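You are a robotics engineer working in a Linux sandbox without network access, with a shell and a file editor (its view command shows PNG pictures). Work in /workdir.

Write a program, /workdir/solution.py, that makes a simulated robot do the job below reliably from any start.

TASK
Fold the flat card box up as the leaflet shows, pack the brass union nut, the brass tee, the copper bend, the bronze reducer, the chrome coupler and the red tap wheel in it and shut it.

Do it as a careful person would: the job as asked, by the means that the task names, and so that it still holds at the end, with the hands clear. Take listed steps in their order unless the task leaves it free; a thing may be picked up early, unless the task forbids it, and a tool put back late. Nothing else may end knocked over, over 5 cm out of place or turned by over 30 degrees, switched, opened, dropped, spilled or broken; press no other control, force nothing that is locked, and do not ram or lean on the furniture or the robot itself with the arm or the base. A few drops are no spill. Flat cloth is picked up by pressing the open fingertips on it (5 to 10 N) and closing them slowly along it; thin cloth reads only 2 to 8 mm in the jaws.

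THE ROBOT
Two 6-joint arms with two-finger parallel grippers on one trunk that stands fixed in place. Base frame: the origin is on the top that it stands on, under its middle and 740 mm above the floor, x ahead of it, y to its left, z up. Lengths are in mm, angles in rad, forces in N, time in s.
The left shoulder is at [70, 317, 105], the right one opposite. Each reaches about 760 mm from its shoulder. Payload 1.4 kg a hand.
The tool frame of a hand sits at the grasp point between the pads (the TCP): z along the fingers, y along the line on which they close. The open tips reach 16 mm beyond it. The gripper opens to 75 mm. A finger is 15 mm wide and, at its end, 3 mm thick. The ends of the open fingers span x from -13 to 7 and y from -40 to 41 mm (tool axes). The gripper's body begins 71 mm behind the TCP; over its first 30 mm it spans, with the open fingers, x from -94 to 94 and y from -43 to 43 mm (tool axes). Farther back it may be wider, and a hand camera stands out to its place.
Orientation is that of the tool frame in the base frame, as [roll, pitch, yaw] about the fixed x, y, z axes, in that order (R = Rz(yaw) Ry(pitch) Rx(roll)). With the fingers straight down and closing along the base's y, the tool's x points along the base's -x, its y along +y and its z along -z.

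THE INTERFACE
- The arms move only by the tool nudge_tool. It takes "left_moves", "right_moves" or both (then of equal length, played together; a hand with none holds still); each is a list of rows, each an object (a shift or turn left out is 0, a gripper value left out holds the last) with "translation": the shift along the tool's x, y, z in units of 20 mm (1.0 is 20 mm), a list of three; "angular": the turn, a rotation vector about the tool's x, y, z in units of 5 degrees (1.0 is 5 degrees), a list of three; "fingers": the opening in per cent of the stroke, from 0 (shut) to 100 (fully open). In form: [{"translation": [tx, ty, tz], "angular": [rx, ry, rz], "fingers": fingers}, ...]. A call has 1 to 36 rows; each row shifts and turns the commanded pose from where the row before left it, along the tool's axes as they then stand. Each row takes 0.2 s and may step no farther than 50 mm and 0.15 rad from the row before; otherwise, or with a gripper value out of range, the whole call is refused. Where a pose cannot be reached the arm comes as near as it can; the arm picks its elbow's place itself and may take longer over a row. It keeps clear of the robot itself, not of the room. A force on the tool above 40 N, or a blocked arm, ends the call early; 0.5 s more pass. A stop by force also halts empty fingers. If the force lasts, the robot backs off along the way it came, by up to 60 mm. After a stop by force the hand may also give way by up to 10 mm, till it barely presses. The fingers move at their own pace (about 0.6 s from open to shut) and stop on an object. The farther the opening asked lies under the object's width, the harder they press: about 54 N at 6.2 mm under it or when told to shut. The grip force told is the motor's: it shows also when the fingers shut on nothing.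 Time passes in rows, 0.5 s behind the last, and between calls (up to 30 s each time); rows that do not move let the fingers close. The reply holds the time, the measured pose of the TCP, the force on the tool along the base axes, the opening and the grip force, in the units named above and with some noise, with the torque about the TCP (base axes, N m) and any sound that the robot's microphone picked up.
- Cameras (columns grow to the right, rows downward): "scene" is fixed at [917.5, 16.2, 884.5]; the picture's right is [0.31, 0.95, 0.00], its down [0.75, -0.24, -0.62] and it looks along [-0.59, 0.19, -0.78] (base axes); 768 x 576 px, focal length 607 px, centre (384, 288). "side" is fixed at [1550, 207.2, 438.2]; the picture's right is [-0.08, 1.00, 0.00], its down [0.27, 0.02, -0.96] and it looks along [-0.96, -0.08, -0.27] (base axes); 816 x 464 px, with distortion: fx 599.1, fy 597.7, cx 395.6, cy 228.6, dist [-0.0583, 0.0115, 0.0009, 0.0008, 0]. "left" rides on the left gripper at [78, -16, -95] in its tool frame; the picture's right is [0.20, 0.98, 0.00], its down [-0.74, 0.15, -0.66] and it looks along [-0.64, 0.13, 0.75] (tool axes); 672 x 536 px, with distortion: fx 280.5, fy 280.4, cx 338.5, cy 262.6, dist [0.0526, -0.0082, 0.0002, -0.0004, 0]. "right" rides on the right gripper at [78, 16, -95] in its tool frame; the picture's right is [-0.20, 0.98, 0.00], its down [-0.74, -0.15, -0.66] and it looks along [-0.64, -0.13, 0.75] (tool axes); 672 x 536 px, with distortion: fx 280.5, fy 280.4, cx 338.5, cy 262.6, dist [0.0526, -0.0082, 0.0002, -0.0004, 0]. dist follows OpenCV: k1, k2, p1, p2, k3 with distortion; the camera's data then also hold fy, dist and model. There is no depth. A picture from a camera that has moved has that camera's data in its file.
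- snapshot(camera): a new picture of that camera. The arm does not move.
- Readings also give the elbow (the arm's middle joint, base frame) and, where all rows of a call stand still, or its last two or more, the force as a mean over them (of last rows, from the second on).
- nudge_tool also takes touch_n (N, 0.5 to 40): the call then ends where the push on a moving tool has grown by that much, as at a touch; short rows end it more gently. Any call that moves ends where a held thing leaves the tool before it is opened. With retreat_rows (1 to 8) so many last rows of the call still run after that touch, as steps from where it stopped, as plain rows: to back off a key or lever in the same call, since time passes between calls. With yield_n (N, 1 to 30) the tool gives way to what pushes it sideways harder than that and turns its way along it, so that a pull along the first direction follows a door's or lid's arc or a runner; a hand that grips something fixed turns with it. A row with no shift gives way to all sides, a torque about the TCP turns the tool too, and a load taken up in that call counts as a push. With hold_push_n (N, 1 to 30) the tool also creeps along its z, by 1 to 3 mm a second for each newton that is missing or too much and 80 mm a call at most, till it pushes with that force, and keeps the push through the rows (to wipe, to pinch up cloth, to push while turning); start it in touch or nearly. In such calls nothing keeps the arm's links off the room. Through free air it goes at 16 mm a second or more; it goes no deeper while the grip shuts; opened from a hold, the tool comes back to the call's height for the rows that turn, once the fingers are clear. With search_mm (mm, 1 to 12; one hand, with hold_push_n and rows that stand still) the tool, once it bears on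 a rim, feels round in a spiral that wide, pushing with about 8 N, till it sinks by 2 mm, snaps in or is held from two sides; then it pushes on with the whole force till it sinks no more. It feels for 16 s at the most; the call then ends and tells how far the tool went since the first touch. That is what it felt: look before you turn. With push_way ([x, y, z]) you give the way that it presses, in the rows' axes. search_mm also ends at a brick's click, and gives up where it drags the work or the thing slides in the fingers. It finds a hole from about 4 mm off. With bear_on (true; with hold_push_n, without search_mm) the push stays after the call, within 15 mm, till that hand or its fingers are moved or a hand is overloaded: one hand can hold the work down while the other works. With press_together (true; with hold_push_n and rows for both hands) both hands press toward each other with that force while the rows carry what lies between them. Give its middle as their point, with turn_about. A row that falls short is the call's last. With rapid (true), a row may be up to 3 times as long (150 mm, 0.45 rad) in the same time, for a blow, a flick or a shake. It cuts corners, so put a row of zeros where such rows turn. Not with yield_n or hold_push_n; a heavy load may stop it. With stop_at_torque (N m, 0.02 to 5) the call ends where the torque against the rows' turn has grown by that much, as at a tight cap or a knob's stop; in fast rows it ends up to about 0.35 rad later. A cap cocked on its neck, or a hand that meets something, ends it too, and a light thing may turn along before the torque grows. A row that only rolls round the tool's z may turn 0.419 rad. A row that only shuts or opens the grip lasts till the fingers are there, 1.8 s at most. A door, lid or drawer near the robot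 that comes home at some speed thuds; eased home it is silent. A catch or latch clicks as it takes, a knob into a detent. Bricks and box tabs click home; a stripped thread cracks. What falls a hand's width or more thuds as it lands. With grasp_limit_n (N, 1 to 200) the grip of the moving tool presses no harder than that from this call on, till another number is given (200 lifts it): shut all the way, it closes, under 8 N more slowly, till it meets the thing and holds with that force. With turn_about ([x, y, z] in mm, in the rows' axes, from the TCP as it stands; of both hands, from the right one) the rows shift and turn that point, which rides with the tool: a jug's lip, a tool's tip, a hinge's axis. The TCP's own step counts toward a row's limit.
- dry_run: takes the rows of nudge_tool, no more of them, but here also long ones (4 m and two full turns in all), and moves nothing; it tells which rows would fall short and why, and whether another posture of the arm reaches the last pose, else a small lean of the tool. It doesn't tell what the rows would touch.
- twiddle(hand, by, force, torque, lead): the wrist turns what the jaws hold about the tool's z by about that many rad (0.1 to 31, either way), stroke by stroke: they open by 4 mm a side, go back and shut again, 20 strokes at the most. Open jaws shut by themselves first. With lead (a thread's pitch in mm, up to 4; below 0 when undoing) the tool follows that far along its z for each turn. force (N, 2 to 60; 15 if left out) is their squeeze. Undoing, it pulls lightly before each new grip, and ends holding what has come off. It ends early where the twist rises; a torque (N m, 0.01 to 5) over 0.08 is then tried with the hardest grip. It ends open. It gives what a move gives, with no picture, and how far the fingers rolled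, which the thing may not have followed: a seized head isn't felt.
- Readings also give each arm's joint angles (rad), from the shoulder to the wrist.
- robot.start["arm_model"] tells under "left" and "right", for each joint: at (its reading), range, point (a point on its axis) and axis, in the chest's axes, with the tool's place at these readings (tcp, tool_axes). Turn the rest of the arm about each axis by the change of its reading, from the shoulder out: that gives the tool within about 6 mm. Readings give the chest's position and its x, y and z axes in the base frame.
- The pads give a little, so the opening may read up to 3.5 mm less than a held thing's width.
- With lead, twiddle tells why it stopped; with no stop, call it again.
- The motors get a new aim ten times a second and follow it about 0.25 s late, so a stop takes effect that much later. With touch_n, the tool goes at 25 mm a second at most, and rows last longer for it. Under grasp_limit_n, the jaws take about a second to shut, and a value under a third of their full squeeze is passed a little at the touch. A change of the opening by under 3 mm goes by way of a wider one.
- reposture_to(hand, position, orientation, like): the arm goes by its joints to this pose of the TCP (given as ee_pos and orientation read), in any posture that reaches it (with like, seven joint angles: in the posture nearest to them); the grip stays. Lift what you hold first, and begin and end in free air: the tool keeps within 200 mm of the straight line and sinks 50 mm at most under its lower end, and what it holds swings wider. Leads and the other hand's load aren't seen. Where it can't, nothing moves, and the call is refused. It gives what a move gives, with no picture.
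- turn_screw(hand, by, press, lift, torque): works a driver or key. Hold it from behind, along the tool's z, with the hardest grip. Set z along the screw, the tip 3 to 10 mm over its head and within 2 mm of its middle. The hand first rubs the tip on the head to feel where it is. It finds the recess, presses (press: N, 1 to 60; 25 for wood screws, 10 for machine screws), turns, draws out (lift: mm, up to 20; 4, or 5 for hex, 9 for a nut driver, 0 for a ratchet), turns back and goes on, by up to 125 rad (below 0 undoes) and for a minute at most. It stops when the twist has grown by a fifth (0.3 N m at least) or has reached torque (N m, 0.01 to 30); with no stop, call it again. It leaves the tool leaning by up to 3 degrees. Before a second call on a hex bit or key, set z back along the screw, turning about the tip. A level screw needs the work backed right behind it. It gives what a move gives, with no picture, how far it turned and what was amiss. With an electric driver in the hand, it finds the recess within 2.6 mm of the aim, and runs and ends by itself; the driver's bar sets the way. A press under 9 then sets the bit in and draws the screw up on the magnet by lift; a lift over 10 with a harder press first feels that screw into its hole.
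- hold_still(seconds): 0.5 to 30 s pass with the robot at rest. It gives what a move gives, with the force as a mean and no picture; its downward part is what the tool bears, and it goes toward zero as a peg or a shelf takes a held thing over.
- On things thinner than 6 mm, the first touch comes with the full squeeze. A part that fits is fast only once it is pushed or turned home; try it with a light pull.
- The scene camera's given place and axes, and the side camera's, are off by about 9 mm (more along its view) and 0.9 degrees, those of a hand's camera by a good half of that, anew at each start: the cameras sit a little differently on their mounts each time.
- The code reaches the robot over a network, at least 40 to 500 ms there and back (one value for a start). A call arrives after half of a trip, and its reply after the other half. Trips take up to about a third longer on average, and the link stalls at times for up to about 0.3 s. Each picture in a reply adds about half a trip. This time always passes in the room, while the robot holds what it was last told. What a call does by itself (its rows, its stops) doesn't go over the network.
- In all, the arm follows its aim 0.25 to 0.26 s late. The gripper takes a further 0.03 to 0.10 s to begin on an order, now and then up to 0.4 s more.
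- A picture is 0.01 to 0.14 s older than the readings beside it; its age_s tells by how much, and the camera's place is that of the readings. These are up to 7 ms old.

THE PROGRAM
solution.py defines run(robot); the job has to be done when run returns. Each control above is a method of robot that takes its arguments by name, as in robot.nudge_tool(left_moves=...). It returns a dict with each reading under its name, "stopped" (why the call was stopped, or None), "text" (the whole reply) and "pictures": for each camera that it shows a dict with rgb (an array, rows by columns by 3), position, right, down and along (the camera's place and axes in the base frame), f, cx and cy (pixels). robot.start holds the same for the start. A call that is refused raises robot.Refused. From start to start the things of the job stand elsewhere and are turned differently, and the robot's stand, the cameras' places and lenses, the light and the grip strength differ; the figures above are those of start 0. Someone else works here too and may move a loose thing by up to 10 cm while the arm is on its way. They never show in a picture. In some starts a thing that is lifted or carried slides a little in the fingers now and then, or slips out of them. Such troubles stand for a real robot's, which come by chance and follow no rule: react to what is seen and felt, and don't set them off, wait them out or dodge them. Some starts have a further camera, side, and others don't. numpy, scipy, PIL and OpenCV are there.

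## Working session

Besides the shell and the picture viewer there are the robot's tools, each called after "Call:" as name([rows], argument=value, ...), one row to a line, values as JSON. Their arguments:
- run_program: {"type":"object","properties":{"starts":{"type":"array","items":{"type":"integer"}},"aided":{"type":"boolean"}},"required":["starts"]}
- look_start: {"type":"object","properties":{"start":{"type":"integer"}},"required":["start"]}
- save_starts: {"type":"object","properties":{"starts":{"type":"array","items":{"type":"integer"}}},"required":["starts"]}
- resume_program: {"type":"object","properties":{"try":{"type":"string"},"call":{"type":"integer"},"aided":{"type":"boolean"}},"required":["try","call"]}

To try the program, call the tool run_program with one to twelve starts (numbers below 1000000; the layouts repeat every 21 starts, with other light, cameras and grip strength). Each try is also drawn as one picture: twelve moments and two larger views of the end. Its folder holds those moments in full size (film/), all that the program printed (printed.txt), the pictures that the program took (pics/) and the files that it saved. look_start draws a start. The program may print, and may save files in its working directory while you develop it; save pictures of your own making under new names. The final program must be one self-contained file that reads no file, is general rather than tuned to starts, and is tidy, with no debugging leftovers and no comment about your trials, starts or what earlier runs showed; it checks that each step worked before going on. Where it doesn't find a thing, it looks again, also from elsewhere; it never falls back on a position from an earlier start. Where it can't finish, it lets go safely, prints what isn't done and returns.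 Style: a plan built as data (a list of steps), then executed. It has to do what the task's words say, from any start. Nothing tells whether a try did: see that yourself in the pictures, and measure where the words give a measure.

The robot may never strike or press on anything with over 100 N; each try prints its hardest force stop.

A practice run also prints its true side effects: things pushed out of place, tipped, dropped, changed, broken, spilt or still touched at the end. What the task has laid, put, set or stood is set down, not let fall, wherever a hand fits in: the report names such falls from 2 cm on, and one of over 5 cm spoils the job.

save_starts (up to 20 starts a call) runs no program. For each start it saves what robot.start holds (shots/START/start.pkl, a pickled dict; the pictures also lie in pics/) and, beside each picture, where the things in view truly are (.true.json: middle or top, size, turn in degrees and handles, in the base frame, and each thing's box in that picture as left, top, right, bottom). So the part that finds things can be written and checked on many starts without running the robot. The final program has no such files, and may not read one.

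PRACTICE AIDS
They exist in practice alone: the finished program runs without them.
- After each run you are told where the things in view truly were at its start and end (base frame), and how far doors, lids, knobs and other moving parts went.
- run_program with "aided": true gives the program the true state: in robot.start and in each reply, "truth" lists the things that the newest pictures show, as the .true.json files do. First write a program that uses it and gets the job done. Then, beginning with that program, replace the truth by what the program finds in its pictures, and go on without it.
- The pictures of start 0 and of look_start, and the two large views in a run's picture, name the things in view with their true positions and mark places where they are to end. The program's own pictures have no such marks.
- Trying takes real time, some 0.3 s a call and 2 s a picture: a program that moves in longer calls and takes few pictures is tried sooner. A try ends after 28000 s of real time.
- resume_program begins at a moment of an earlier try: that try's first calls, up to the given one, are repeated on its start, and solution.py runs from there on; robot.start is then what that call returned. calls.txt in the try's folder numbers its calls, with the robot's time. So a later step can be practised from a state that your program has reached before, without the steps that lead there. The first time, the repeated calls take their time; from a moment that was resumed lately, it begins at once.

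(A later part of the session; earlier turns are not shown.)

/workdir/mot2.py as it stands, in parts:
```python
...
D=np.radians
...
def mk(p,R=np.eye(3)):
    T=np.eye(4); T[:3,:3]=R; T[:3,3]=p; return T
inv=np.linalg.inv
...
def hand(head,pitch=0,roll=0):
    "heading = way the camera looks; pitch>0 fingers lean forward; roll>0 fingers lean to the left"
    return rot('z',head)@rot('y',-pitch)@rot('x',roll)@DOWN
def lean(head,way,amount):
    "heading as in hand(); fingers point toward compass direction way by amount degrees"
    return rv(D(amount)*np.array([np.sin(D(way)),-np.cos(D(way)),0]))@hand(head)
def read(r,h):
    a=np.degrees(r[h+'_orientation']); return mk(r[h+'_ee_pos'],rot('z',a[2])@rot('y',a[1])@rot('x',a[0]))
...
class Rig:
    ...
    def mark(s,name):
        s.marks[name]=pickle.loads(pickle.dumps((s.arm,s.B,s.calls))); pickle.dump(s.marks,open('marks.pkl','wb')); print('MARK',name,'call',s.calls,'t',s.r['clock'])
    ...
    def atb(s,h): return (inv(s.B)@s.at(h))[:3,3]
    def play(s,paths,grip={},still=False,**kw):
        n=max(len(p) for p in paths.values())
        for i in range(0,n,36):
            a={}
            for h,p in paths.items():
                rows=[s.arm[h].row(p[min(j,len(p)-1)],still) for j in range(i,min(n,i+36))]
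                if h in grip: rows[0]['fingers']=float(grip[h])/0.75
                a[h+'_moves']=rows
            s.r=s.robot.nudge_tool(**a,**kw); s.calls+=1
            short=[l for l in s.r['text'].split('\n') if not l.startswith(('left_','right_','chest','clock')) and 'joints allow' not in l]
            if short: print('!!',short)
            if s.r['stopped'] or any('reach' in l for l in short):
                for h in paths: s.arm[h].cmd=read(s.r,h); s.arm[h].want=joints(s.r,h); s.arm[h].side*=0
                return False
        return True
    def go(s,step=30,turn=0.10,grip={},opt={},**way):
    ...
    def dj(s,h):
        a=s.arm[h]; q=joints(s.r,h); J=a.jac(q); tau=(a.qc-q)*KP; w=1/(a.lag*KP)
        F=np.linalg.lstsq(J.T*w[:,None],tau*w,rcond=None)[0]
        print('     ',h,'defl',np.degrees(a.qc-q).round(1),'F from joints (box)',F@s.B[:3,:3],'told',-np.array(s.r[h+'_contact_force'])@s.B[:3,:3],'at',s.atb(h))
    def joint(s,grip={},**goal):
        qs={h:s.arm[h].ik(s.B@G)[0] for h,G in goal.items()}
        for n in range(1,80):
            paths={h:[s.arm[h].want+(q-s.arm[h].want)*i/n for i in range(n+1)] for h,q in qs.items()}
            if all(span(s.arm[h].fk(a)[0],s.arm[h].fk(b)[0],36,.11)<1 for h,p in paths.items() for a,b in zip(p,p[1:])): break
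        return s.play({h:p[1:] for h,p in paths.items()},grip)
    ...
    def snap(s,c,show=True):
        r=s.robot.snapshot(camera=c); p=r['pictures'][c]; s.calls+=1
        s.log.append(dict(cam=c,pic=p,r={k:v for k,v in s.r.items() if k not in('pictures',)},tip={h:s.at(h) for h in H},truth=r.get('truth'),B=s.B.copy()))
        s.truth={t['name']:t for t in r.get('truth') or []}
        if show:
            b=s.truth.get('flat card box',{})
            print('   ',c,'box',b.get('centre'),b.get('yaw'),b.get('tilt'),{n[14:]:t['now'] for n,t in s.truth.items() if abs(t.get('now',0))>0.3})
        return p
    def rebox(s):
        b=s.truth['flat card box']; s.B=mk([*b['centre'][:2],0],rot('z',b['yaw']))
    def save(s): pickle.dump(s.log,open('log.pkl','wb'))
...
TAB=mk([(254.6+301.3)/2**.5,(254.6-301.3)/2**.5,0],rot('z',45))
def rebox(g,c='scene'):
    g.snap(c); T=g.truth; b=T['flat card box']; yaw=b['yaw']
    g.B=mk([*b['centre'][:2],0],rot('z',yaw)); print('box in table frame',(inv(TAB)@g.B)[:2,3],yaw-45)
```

View /workdir/v/a.png

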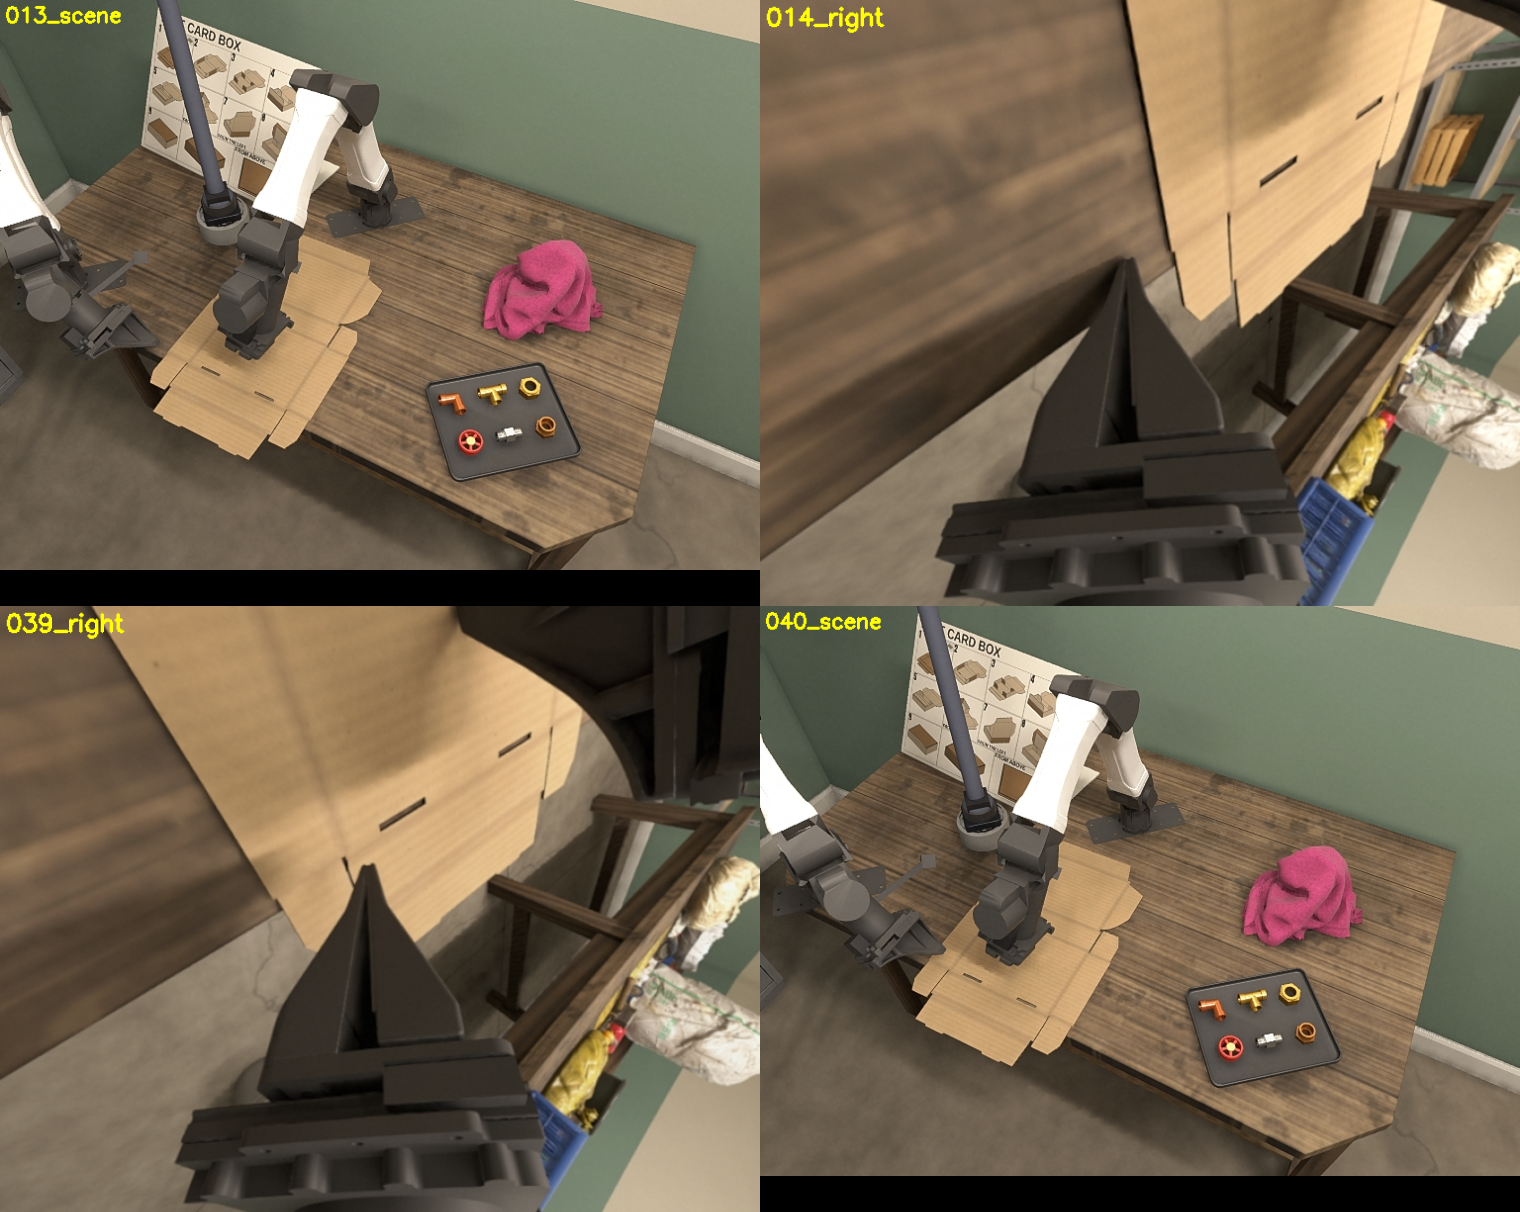

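```bash
cd /workdir; python3 - <<'E'
s=open('mot2.py').read()
s=s.replace("and 'joints allow' not in l]","and 'joints allow' not in l and 'so far' not in l]")
s=s.replace("s.arm[h].side*=0\n                return False","s.arm[h].side*=0\n                s.snap('scene'); s.save(); raise SystemError('stopped')")
s=s.replace("""print('     ',h,'defl',np.degrees(a.qc-q).round(1),'F from joints (box)',F@s.B[:3,:3],'told',-np.array(s.r[h+'_contact_force'])@s.B[:3,:3],'at',s.atb(h))""","""print('  ',h[0],'Fj',F@s.B[:3,:3],'told',-np.array(s.r[h+'_contact_force'])@s.B[:3,:3],'at',s.atb(h))""")
open('mot2.py','w').write(s)
E
cat > solution.py <<'E'
import sys; sys.path.insert(0,'/workdir')
from mot2 import *
def run(robot):
    g=Rig(robot,('008_start0','dragged'))
    RL=hand(-90)
    for i in range(2):
        g.go(left=[mk([0,70,15],RL),mk([0,70,6],RL),(mk([0,70,3],RL),[0,0,-4])],step=15); g.dj('left')
        G=inv(g.B)@TAB@mk([-40,35,0])
        g.go(left=(G@mk([0,70,3],RL),[0,-1,-4]),step=6); g.dj('left')
        g.go(left=[G@mk([0,70,3],RL),G@mk([0,70,30],RL)],step=10)
        rebox(g)
        if (inv(TAB)@g.B)[1,3]<39: break
    g.mark('dragged')
    RL=lean(-90,-120,20); RR=lean(-90,0,40)
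    g.go(left=[mk([0,10,30],RL),mk([0,10,6],RL),(mk([0,10,3],RL),[0,0,-22])],grip=dict(left=0)); g.dj('left')
    g.joint(right=mk([-190,-60,60],RR),grip=dict(right=0))
    g.go(right=[mk([-165,-55,-12],RR),mk([-135,-55,-12],RR)],step=15); g.dj('right'); g.mark('under')
    def arc(a,r=36):
        c,s=np.cos(D(a)),np.sin(D(a)); return mk([-(96.5+r*c+5*s),-55,1.5+r*s-5*c],RR)
    for a in range(-10,100,10):
        g.go(right=arc(a),step=5); g.dj('right'); g.snap('right')
    g.snap('scene'); g.mark('90')
    g.go(right=mk([-170,-55,20],RR),step=8); g.dj('right'); g.snap('right')
    g.save()
E
```

```text
(no output)
```

Call:
resume_program(try="008_start0", call=6, aided=true)

```text
start 0: the program ran to its end; ended at 55 s after 36 calls; force stops 0; side effects: carton is still touched; picture: runs/009_start0/film.png
truly, at the start (base frame, mm): flat card box middle [255.0, 144.0, 2.0], turned 40.0 degrees; brass union nut middle [527.0, 415.0, 12.0], turned -96.0 degrees; flat card box inside top [254.0, 145.0, 3.0], turned 40.0 degrees; brass tee middle [520.0, 353.0, 14.0], turned -96.0 degrees; copper bend middle [514.0, 283.0, 13.0], turned -96.0 degrees; bronze reducer middle [597.0, 408.0, 14.0], turned -96.0 degrees; chrome coupler middle [591.0, 346.0, 14.0], turned -96.0 degrees; red tap wheel middle [585.0, 284.0, 13.0], turned -96.0 degrees; pink t-shirt middle [361.0, 523.0, 35.0], its own corners (two of the hem, then the upper outer ends) [[415.0, 462.0, 2.0], [349.0, 503.0, 1.0], [419.0, 604.0, 1.0], [353.0, 428.0, 3.0]], the middle of its top edge [334.0, 625.0, 2.0], 17% lying open; flat card box right lid wing middle [223.0, 353.0, 2.0], turned to 0.0 degrees (shut 90.0, open 0.0); flat card box lid flap middle [89.0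, 344.0, 2.0], turned to 0.0 degrees (shut 90.0, open 0.0); flat card box lid middle [141.0, 281.0, 2.0], turned to -0.0 degrees (shut 90.0, open 0.0); flat card box right back ear middle [289.0, 290.0, 2.0], turned to 0.0 degrees (shut 90.0, open 0.0); flat card box inner wall middle [346.0, 34.0, 2.0], turned to 0.0 degrees (shut 90.0, open 0.0); flat card box back wall middle [197.0, 214.0, 2.0], turned to -0.0 degrees (shut 90.0, open 0.0); flat card box left front ear middle [224.0, -5.0, 2.0], turned to -0.0 degrees (shut 90.0, open 0.0)
truly, at the end (base frame, mm): flat card box middle [337.0, -24.0, 1.0], turned 48.0 degrees; brass union nut middle [527.0, 415.0, 12.0], turned -96.0 degrees; flat card box inside top [336.0, -23.0, 3.0], turned 48.0 degrees; brass tee middle [520.0, 353.0, 14.0], turned -96.0 degrees; copper bend middle [514.0, 283.0, 13.0], turned -96.0 degrees; bronze reducer middle [597.0, 408.0, 14.0], turned -96.0 degrees; chrome coupler middle [591.0, 346.0, 14.0], turned -96.0 degrees; red tap wheel middle [585.0, 284.0, 13.0], turned -96.0 degrees; flat card box back wall middle [269.0, 37.0, 2.0], turned to 0.1 degrees (shut 90.0, open 0.0); flat card box left front ear middle [328.0, -176.0, 2.0], turned to -0.0 degrees (shut 90.0, open 0.0); flat card box left side middle [258.0, -113.0, 2.0], turned to 0.8 degrees (shut 90.0, open 0.0); flat card box front wall middle [406.0, -86.0, 1.0], turned to -0.0 degrees (shut 90.0, open 0.0); flat card box right side middle [417.0, 64.0, 2.0], turned to 0.4 degrees (shut 90.0, open 0.0); flat card box wall top middle [425.0, -103.0, 1.0], turned to -0.0 degrees (shut 90.0, open 0.0); flat card box right back ear middle [349.0, 125.0, 2.0], turned to 0.1 degrees (shut 90.0, open 0.0); flat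 card box left back ear middle [190.0, -52.0, 2.0], turned to 0.2 degrees (shut 90.0, open 0.0)
truly, parts that move: flat card box right lid wing turns from 90 (shut) to 0 (open) degrees: 0 at the start, 0 to 0.1 on the way, 0.1 at the end; flat card box lid flap turns from 90 (shut) to 0 (open) degrees: 0 at the start, 0 to 0 on the way, 0 at the end; flat card box lid turns from 90 (shut) to 0 (open) degrees: -0 at the start, -0 to -0 on the way, -0 at the end; flat card box right back ear turns from 90 (shut) to 0 (open) degrees: 0 at the start, 0 to 0.1 on the way, 0.1 at the end; flat card box inner wall turns from 90 (shut) to 0 (open) degrees: 0 at the start, 0 to 0 on the way, -0 at the end; flat card box back wall turns from 90 (shut) to 0 (open) degrees: -0 at the start, -0 to 0.1 on the way, 0.1 at the end; flat card box left front ear turns from 90 (shut) to 0 (open) degrees: -0 at the start, -0 to -0 on the way, -0 at the end; flat card box right side turns from 90 (shut) to 0 (open) degrees: 0 at the start, 0 to 0.4 on the way, 0.4 at the end
  2. ]
   l Fj [ 0.  -1.2 -4. ] told [-0.7 -4.3 -1.4] at [-14.7  33.6   1.6]
    scene box [333.0, -19.0, 2.0] 48.0 0 {'right side': 0.4}
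box in table frame [-32.6  52.4] 3.0
   l Fj [ 0.1  0.3 -6.7] told [ 0.4  0.1 -7.3] at [ 0.6 70.6  0.9]
   l Fj [ 0.1 -1.2 -3.6] told [-1.4 -6.  -3.5] at [-3.6 56.6  0.7]
    scene box [337.0, -24.0, 2.0] 48.0 0 {'right side': 0.4}
box in table frame [-33.3  46. ] 3.0
MARK dragged call 14 t 27.1
   l Fj [ -1.1  -0.5 -23.6] told [ -0.4  -0.2 -23.7] at [ 5.1 17.3 -2.6]
   r Fj [ 3.5  0.4 -3.6] told [ 1.4 -0.2 -0.6] at [-134.4  -55.   -12.3]
MARK under call 17 t 35.9
   r Fj [ 4.7  1.1 -5. ] told [ 3.5 -1.8  0. ] at [-133.8  -54.7  -13.3]
    right box [337.0, -24.0, 1.0] 48.0 0 {'right side': 0.4}
   r Fj [-2.8 -0.8  4. ] told [ 0.5 -1.8  3.2] at [-136.1  -55.2   -6.7]
    right box [337.0, -24.0, 1.0] 48.0 0 {'left side': 4.9, 'right side': 0.4}
   r Fj [-4.3 -1.1  6.3] told [ 0.6 -0.7  3.5] at [-137.5  -54.3   -2. ]
    right box [337.0, -24.0, 1.0] 48.0 0 {'left side': 6.5, 'right side': 0.4}
   r Fj [-1.9 -0.5  4.1] told [1.4 1.1 2.4] at [-138.9  -53.     2.5]
    right box [337.0, -24.0, 1.0] 48.0 0 {'left side': 0.8, 'right side': 0.4}
   r Fj [-2.   0.2  2.2] told [0.1 0.9 1.3] at [-129.3  -57.4   15.7]
    right box [337.0, -24.0, 1.0] 48.0 0 {'left side': 0.8, 'right side': 0.4}
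   r Fj [-1.6 -0.1  1.7] told [ 1.4 -0.2  0.7] at [-126.3  -55.8   22.8]
    right box [337.0, -24.0, 1.0] 48.0 0 {'left side': 0.8, 'right side': 0.4}
   r Fj [-0.5  0.1  0.1] told [0.7 0.9 2. ] at [-122.   -56.2   28.6]
    right box [337.0, -24.0, 1.0] 48.0 0 {'left side': 0.8, 'right side': 0.4}
   r Fj [-0.4 -0.1 -0.4] told [2.1 0.1 0.9] at [-117.5  -54.1   29.5]
    right box [337.0, -24.0, 1.0] 48.0 0 {'left side': 0.8, 'right side': 0.4}
   r Fj [ 0.7  0.2 -1.6] told [1.1 0.1 0.8] at [-112.4  -54.8   33.3]
    right box [337.0, -24.0, 1.0] 48.0 0 {'left side': 0.8, 'right side': 0.4}
   r Fj [ 1.9  0.2 -2.3] told [ 1.8 -0.4  0.3] at [-107.4  -54.5   35.2]
    right box [337.0, -24.0, 1.0] 48.0 0 {'left side': 0.8, 'right side': 0.4}
   r Fj [ 3.   0.1 -2.8] told [ 1.3 -0.2  0.4] at [-101.5  -53.9   36.8]
    right box [337.0, -24.0, 1.0] 48.0 0 {'left side': 0.8, 'right side': 0.4}
    scene box [337.0, -24.0, 1.0] 48.0 0 {'left side': 0.8, 'right side': 0.4}
MARK 90 call 40 t 51.1
   r Fj [-5.8 -0.5  6.2] told [-2.4  1.  -0.2] at [-170.4  -54.8   18.3]
    right box [337.0, -24.0, 1.0] 48.0 0 {'left side': 0.8, 'right side': 0.4}
```

```bash
cd /workdir; cut -c1-160 runs/009_start0/printed.txt | head -22
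```

```text
   l Fj [ 0.1  0.3 -7.4] told [-1.   1.3 -7.3] at [ 1.9 70.8  2. ]
   l Fj [ 0.  -1.2 -4. ] told [-0.7 -4.3 -1.4] at [-14.7  33.6   1.6]
    scene box [333.0, -19.0, 2.0] 48.0 0 {'right side': 0.4}
box in table frame [-32.6  52.4] 3.0
   l Fj [ 0.1  0.3 -6.7] told [ 0.4  0.1 -7.3] at [ 0.6 70.6  0.9]
   l Fj [ 0.1 -1.2 -3.6] told [-1.4 -6.  -3.5] at [-3.6 56.6  0.7]
    scene box [337.0, -24.0, 2.0] 48.0 0 {'right side': 0.4}
box in table frame [-33.3  46. ] 3.0
MARK dragged call 14 t 27.1
   l Fj [ -1.1  -0.5 -23.6] told [ -0.4  -0.2 -23.7] at [ 5.1 17.3 -2.6]
   r Fj [ 3.5  0.4 -3.6] told [ 1.4 -0.2 -0.6] at [-134.4  -55.   -12.3]
MARK under call 17 t 35.9
   r Fj [ 4.7  1.1 -5. ] told [ 3.5 -1.8  0. ] at [-133.8  -54.7  -13.3]
    right box [337.0, -24.0, 1.0] 48.0 0 {'right side': 0.4}
   r Fj [-2.8 -0.8  4. ] told [ 0.5 -1.8  3.2] at [-136.1  -55.2   -6.7]
    right box [337.0, -24.0, 1.0] 48.0 0 {'left side': 4.9, 'right side': 0.4}
   r Fj [-4.3 -1.1  6.3] told [ 0.6 -0.7  3.5] at [-137.5  -54.3   -2. ]
    right box [337.0, -24.0, 1.0] 48.0 0 {'left side': 6.5, 'right side': 0.4}
   r Fj [-1.9 -0.5  4.1] told [1.4 1.1 2.4] at [-138.9  -53.     2.5]
    right box [337.0, -24.0, 1.0] 48.0 0 {'left side': 0.8, 'right side': 0.4}
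   r Fj [-2.   0.2  2.2] told [0.1 0.9 1.3] at [-129.3  -57.4   15.7]
    right box [337.0, -24.0, 1.0] 48.0 0 {'left side': 0.8, 'right side': 0.4}
```

```bash
cd /workdir; ls; cat mot2.py; cat solution.py
```

```text
__pycache__
fit0.py
fit1.py
geo.py
mont.py
mot.py
mot2.py
pics
runs
shots
solution.py
start0
v
Table edge (start 0, measured): (x-y)/1.414=301.3. Table frame: u=(x+y)/1.414-254.6, v=301.3-(x-y)/1.414: left base (0,471), right base (-424,47), pole (-255,301), tray ~(325,150)
import numpy as np, pickle, time, os, math, cv2
D=np.radians
def rv(v): return cv2.Rodrigues(np.asarray(v,float))[0]
def lg(R):
    w=np.array([R[2,1]-R[1,2],R[0,2]-R[2,0],R[1,0]-R[0,1]])/2; s=np.linalg.norm(w); c=(np.trace(R)-1)/2
    if s<1e-6: return w if c>0 else cv2.Rodrigues(np.ascontiguousarray(R))[0].ravel()
    return w/s*math.atan2(s,c)
def rot(ax,deg): return rv(np.eye(3)['xyz'.index(ax)]*D(deg))
def mk(p,R=np.eye(3)):
    T=np.eye(4); T[:3,:3]=R; T[:3,3]=p; return T
inv=np.linalg.inv
DOWN=np.diag([-1.,1,-1])
def hand(head,pitch=0,roll=0):
    "heading = way the camera looks; pitch>0 fingers lean forward; roll>0 fingers lean to the left"
    return rot('z',head)@rot('y',-pitch)@rot('x',roll)@DOWN
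def lean(head,way,amount):
    "heading as in hand(); fingers point toward compass direction way by amount degrees"
    return rv(D(amount)*np.array([np.sin(D(way)),-np.cos(D(way)),0]))@hand(head)
def read(r,h):
    a=np.degrees(r[h+'_orientation']); return mk(r[h+'_ee_pos'],rot('z',a[2])@rot('y',a[1])@rot('x',a[0]))
def joints(r,h): return np.array(r[h+'_joint angles'])[[0,1,3,4,5,6]]
def lerp(A,B,t): return mk(A[:3,3]*(1-t)+B[:3,3]*t,rv(lg(B[:3,:3]@A[:3,:3].T)*t)@A[:3,:3])
def span(A,B,step,turn): return max(np.linalg.norm(A[:3,3]-B[:3,3])/step,np.linalg.norm(lg(A[:3,:3].T@B[:3,:3]))/turn)
H=('left','right')
np.set_printoptions(precision=1,suppress=True,linewidth=200)
TIP=mk([0,0,16]); KP=np.array([80,80,80,10,10,10.])
class Arm:
    def __init__(s,name,start):
        m=start['arm_model'][name]; chest=np.array(start['chest position']); s.name=name
        k=[0,1,3,4,5,6]
        s.at=np.array(m['at'])[k]; s.ax=np.array(m['axis'])[k]; s.ax/=np.linalg.norm(s.ax,axis=1)[:,None]
        s.pt=np.array(m['point'])[k]+chest; s.rng=np.array(m['range'])[k]
        u,_,v=np.linalg.svd(np.array(m['tool_axes']).T); s.T0=mk(np.array(m['tcp'])+chest,u@v)
        s.x=np.zeros(23); s.lag=D([.36,.8,.8,.5,.4,.45]); s.side=np.zeros(6)
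        s.cmd=s.fk(s.at)[0]; s.want=s.at.copy()
    def fk(s,q):
        T=np.eye(4); A=np.empty((6,3));P=np.empty((6,3))
        for i,(a,p,d) in enumerate(zip(s.ax,s.pt,np.asarray(q)-s.at)):
            A[i]=T[:3,:3]@a;P[i]=T[:3,:3]@p+T[:3,3]
            R=rv(a*d); T=T@mk(p-R@p,R)
        return T@s.T0,A,P
    def grav(s,q):
        T,A,P=s.fk(q)
        c=np.array([(P[1]+P[2])/2,(P[2]+P[3])/2,(P[3]+P[4])/2,P[5],(T@[-40,0,-90,1])[:3]]); m=np.array([1.4,1,.45,.4,.7])
        d=((c[None]-P[:,None])*(m*(np.arange(1,6)>=np.arange(6)[:,None]))[...,None]).sum(1)
        return 9.81e-3*(d[:,0]*A[:,1]-d[:,1]*A[:,0])
    def true(s,q,x=None):
        x=s.x if x is None else x
        T,A,P=s.fk(q+D(x[:6]+x[6:12]*s.grav(q)))
        B=mk(x[12:15],rv(D([x[15],x[16],0])))
        return B@T@mk(x[17:20],rv(D(x[20:23])))@TIP,A,P+x[12:15]
    def ik(s,G,q=None,n=40):
        if q is None:
            d=G[:2,3]-s.pt[0,:2]; q=np.array([np.arctan2(d[1],d[0])*s.ax[0,2],0.5,1.4,1.0,1.57,0.])
            T,A,P=s.fk(q); f=T[:3,0]; g=G[:3,0]; q[5]=np.clip(np.arctan2(np.cross(f,g)@A[5],f@g),-2,2)
        q=np.array(q,float); W=np.r_[1,1,1,100,100,100.]; lo,hi=s.rng[:,0]+.03,s.rng[:,1]-.03
        for i in range(n):
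            T,A,P=s.true(q); e=np.r_[G[:3,3]-T[:3,3],lg(G[:3,:3]@T[:3,:3].T)]*W
            if np.linalg.norm(e)<0.05: break
            J=np.vstack([np.cross(A,T[:3,3]-P).T,A.T])*W[:,None]
            dq=np.linalg.solve(J.T@J+9*np.eye(6),J.T@e)
            free=~(((q<=lo)&(dq<0))|((q>=hi)&(dq>0)))
            if not free.all(): J=J*free; dq=np.linalg.solve(J.T@J+9*np.eye(6),J.T@e)
            if np.abs(dq).max()<1e-4: break
            q=np.clip(q+dq*min(1,0.4/np.abs(dq).max()),lo,hi)
        return q,np.linalg.norm(e)
    def jac(s,q):
        T,A,P=s.true(q); return np.cross(A,T[:3,3]-P).T/1000
    def row(s,q,still=False):
        F=q[6:] if len(q)>6 else np.zeros(3); q=q[:6]; s.F=F
        if not still: s.side=np.clip(s.side+(q-s.want)/D(.15),-1,1)
        s.want=q; s.qc=q+s.side*s.lag+s.jac(q).T@F/KP; G=s.fk(s.qc)[0]; d=inv(s.cmd)@G; s.cmd=G
        return {'translation':(d[:3,3]/20).tolist(),'angular':(lg(d[:3,:3])/D(5)).tolist()}
    def aim(s): return s.true(s.want)[0]
class Rig:
    def __init__(s,robot,resume=None):
        s.robot=robot; s.r=robot.start; s.log=[]; s.calls=0; s.B=np.eye(4); s.marks={}
        if resume:
            s.arm,s.B,s.calls=pickle.load(open('/workdir/runs/'+resume[0]+'/marks.pkl','rb'))[resume[1]]
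        else: s.arm={h:Arm(h,s.r) for h in H}
    def mark(s,name):
        s.marks[name]=pickle.loads(pickle.dumps((s.arm,s.B,s.calls))); pickle.dump(s.marks,open('marks.pkl','wb')); print('MARK',name,'call',s.calls,'t',s.r['clock'])
    def at(s,h): return s.arm[h].true(joints(s.r,h))[0]
    def atb(s,h): return (inv(s.B)@s.at(h))[:3,3]
    def play(s,paths,grip={},still=False,**kw):
        n=max(len(p) for p in paths.values())
        for i in range(0,n,36):
            a={}
            for h,p in paths.items():
                rows=[s.arm[h].row(p[min(j,len(p)-1)],still) for j in range(i,min(n,i+36))]
                if h in grip: rows[0]['fingers']=float(grip[h])/0.75
                a[h+'_moves']=rows
            s.r=s.robot.nudge_tool(**a,**kw); s.calls+=1
            short=[l for l in s.r['text'].split('\n') if not l.startswith(('left_','right_','chest','clock')) and 'joints allow' not in l and 'so far' not in l]
            if short: print('!!',short)
            if s.r['stopped'] or any('reach' in l for l in short):
                for h in paths: s.arm[h].cmd=read(s.r,h); s.arm[h].want=joints(s.r,h); s.arm[h].side*=0
                s.snap('scene'); s.save(); raise SystemError('stopped')
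        return True
    def go(s,step=30,turn=0.10,grip={},opt={},**way):
        way={h:[(x if isinstance(x,tuple) else (x,np.zeros(3))) for x in (w if isinstance(w,list) else [w])] for h,w in way.items()}
        way={h:[(s.B@x,s.B[:3,:3]@F) for x,F in w] for h,w in way.items()}
        paths={h:[s.arm[h].want] for h in way}; cur={h:(s.arm[h].aim(),getattr(s.arm[h],'F',np.zeros(3))) for h in way}; worst=0
        for k in range(max(len(w) for w in way.values())):
            nxt={h:w[min(k,len(w)-1)] for h,w in way.items()}
            n=max(1,int(np.ceil(max(span(cur[h][0],nxt[h][0],step,turn)+np.linalg.norm(cur[h][1]-nxt[h][1])/3 for h in way)-1e-6)))
            for h in way:
                for i in range(n):
                    t=(i+1)/n; q,e=s.arm[h].ik(lerp(cur[h][0],nxt[h][0],t),paths[h][-1][:6]); paths[h].append(np.r_[q,cur[h][1]*(1-t)+nxt[h][1]*t]); worst=max(worst,e)
            cur=nxt
        if worst>1: print('ik short by %.1f'%worst)
        return s.play({h:p[1:] for h,p in paths.items()},grip,**opt)
    def dj(s,h):
        a=s.arm[h]; q=joints(s.r,h); J=a.jac(q); tau=(a.qc-q)*KP; w=1/(a.lag*KP)
        F=np.linalg.lstsq(J.T*w[:,None],tau*w,rcond=None)[0]
        print('  ',h[0],'Fj',F@s.B[:3,:3],'told',-np.array(s.r[h+'_contact_force'])@s.B[:3,:3],'at',s.atb(h))
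    def joint(s,grip={},**goal):
        qs={h:s.arm[h].ik(s.B@G)[0] for h,G in goal.items()}
        for n in range(1,80):
            paths={h:[s.arm[h].want+(q-s.arm[h].want)*i/n for i in range(n+1)] for h,q in qs.items()}
            if all(span(s.arm[h].fk(a)[0],s.arm[h].fk(b)[0],36,.11)<1 for h,p in paths.items() for a,b in zip(p,p[1:])): break
        return s.play({h:p[1:] for h,p in paths.items()},grip)
    def settle(s,*hs):
        for h in hs:
            a=s.arm[h]; e=a.want-joints(s.r,h); big=np.abs(e)>D(.12)
            a.side=np.where(big,np.where(np.sign(e)==np.sign(a.side),a.side+e/a.lag,np.sign(e)*.9),a.side)
        s.play({h:[s.arm[h].want] for h in hs},still=True)
    def grip(s,**g): return s.play({h:[s.arm[h].want] for h in g},g)
    def tell(s,t=''):
        print(t,*['| %s at %s aim %s F %s w %.1f'%(h[0],s.atb(h),(inv(s.B)@s.arm[h].aim())[:3,3],s.r[h+'_contact_force'],s.r[h+'_gripper_width']) for h in H])
    def snap(s,c,show=True):
        r=s.robot.snapshot(camera=c); p=r['pictures'][c]; s.calls+=1
        s.log.append(dict(cam=c,pic=p,r={k:v for k,v in s.r.items() if k not in('pictures',)},tip={h:s.at(h) for h in H},truth=r.get('truth'),B=s.B.copy()))
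        s.truth={t['name']:t for t in r.get('truth') or []}
        if show:
            b=s.truth.get('flat card box',{})
            print('   ',c,'box',b.get('centre'),b.get('yaw'),b.get('tilt'),{n[14:]:t['now'] for n,t in s.truth.items() if abs(t.get('now',0))>0.3})
        return p
    def rebox(s):
        b=s.truth['flat card box']; s.B=mk([*b['centre'][:2],0],rot('z',b['yaw']))
    def save(s): pickle.dump(s.log,open('log.pkl','wb'))
def dev0(g):
    g.arm['left'].x=np.r_[[0,-.67,-1.63,-2.8,1.77,-4.12],[0,.05,.44,.52,.43,.75],[-10.36,-5.91,1.48,.38,.13],np.zeros(6)]
    g.arm['right'].x=np.r_[[.77,-2.17,.48,.66,1.59,2.39],[0,.1,.13,.41,1.29,.07],[7.17,3.44,-3.77,.24,-.19],np.zeros(6)]
    g.B=mk([254.6,144.3,0],rot('z',40))
TAB=mk([(254.6+301.3)/2**.5,(254.6-301.3)/2**.5,0],rot('z',45))
def rebox(g,c='scene'):
    g.snap(c); T=g.truth; b=T['flat card box']; yaw=b['yaw']
    g.B=mk([*b['centre'][:2],0],rot('z',yaw)); print('box in table frame',(inv(TAB)@g.B)[:2,3],yaw-45)
import sys; sys.path.insert(0,'/workdir')
from mot2 import *
def run(robot):
    g=Rig(robot,('008_start0','dragged'))
    RL=hand(-90)
    for i in range(2):
        g.go(left=[mk([0,70,15],RL),mk([0,70,6],RL),(mk([0,70,3],RL),[0,0,-4])],step=15); g.dj('left')
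        G=inv(g.B)@TAB@mk([-40,35,0])
        g.go(left=(G@mk([0,70,3],RL),[0,-1,-4]),step=6); g.dj('left')
        g.go(left=[G@mk([0,70,3],RL),G@mk([0,70,30],RL)],step=10)
        rebox(g)
        if (inv(TAB)@g.B)[1,3]<39: break
    g.mark('dragged')
    RL=lean(-90,-120,20); RR=lean(-90,0,40)
    g.go(left=[mk([0,10,30],RL),mk([0,10,6],RL),(mk([0,10,3],RL),[0,0,-22])],grip=dict(left=0)); g.dj('left')
    g.joint(right=mk([-190,-60,60],RR),grip=dict(right=0))
    g.go(right=[mk([-165,-55,-12],RR),mk([-135,-55,-12],RR)],step=15); g.dj('right'); g.mark('under')
    def arc(a,r=36):
        c,s=np.cos(D(a)),np.sin(D(a)); return mk([-(96.5+r*c+5*s),-55,1.5+r*s-5*c],RR)
    for a in range(-10,100,10):
        g.go(right=arc(a),step=5); g.dj('right'); g.snap('right')
    g.snap('scene'); g.mark('90')
    g.go(right=mk([-170,-55,20],RR),step=8); g.dj('right'); g.snap('right')
    g.save()
```

```bash
cd /workdir; cat geo.py; cat mont.py; ls start0/pics runs/009_start0 runs/009_start0/*
```

```text
import numpy as np, cv2, json, pickle
from scipy.spatial.transform import Rotation as Rot
def load_pic(path):
    p=json.load(open(path[:-4]+'.json')); p['rgb']=cv2.imread(path)[:,:,::-1].copy(); return p
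def campose(p):
    R=np.array([p['right'],p['down'],p['along']],float).T
    u,_,v=np.linalg.svd(R); T=np.eye(4); T[:3,:3]=u@v; T[:3,3]=p['position']; return T
def project(p,T,X):
    c=(np.asarray(X,float)-T[:3,3])@T[:3,:3]
    z=np.maximum(c[...,2],1e-3); x=c[...,0]/z; y=c[...,1]/z
    d=p.get('dist')
    if d is not None:
        r2=np.minimum(x*x+y*y,3.5); k=1+d[0]*r2+d[1]*r2*r2+d[4]*r2**3
        x,y=x*k+2*d[2]*x*y+d[3]*(r2+2*x*x), y*k+d[2]*(r2+2*y*y)+2*d[3]*x*y
    return np.stack([p['f']*x+p['cx'],p.get('fy',p['f'])*y+p['cy']],-1)
def boxT(c,yaw):
    T=np.eye(4); T[:3,:3]=Rot.from_euler('z',yaw,degrees=True).as_matrix(); T[:2,3]=c[:2]; return T
def topview(p,T,B,x0,x1,y0,y1,s,z=3):
    xs,ys=np.meshgrid(np.arange(x0,x1,1/s),np.arange(y1,y0,-1/s))
    X=np.stack([xs,ys,np.full_like(xs,z)],-1)@B[:3,:3].T+B[:3,3]
    uv=project(p,T,X).astype(np.float32)
    return cv2.remap(p['rgb'],uv[...,0],uv[...,1],cv2.INTER_CUBIC)
def truth(i):
    T={}
    for c in ['scene','side','left','right']:
        for t in json.load(open(f'/workdir/shots/{i}/pics/000_{c}.true.json'))['things']: T[t['name']]=t
    return T
import cv2, numpy as np, sys, glob
def mont(ims,cols,out,w=None):
    if w: ims=[cv2.resize(i,(w,int(w*i.shape[0]/i.shape[1])),interpolation=cv2.INTER_AREA) for i in ims]
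    h=max(i.shape[0] for i in ims); w=max(i.shape[1] for i in ims)
    rows=(len(ims)+cols-1)//cols; M=np.zeros((rows*h,cols*w,3),np.uint8)
    for k,i in enumerate(ims): M[k//cols*h:k//cols*h+i.shape[0],k%cols*w:k%cols*w+i.shape[1]]=i
    cv2.imwrite(out,M)
if __name__=='__main__':
    cols,w=int(sys.argv[1]),int(sys.argv[2]); ims=[]
    for f in sys.argv[3:]:
        i=cv2.imread(f); cv2.putText(i,f.split('/')[-1][:-4],(5,22),0,0.7,(0,255,255),2); ims.append(i)
    mont(ims,cols,'/workdir/v/a.png',w)
runs/009_start0/calls.txt
runs/009_start0/film.png
runs/009_start0/log.pkl
runs/009_start0/marks.pkl
runs/009_start0/printed.txt
runs/009_start0/solution.py

runs/009_start0:
calls.txt
film
film.png
log.pkl
marks.pkl
pics
printed.txt
solution.py

runs/009_start0/film:
00_0s.png
01_5s.png
02_13s.png
03_22s.png
04_22s.png
05_27s.png
06_27s.png
07_34s.png
08_40s.png
09_51s.png
10_52s.png
11_55s.png

runs/009_start0/pics:
009_scene.json
009_scene.png
014_scene.json
014_scene.png
019_scene.json
019_scene.png
025_right.json
025_right.png
027_right.json
027_right.png
030_right.json
030_right.png
032_right.json
032_right.png
034_right.json
034_right.png
036_right.json
036_right.png
039_right.json
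039_right.png
041_right.json
041_right.png
043_right.json
043_right.png
045_right.json
045_right.png
048_right.json
048_right.png
049_scene.json
049_scene.png
051_right.json
051_right.png

start0/pics:
000_left.json
000_left.png
000_right.json
000_right.png
000_scene.json
000_scene.png
000_side.json
000_side.png
```

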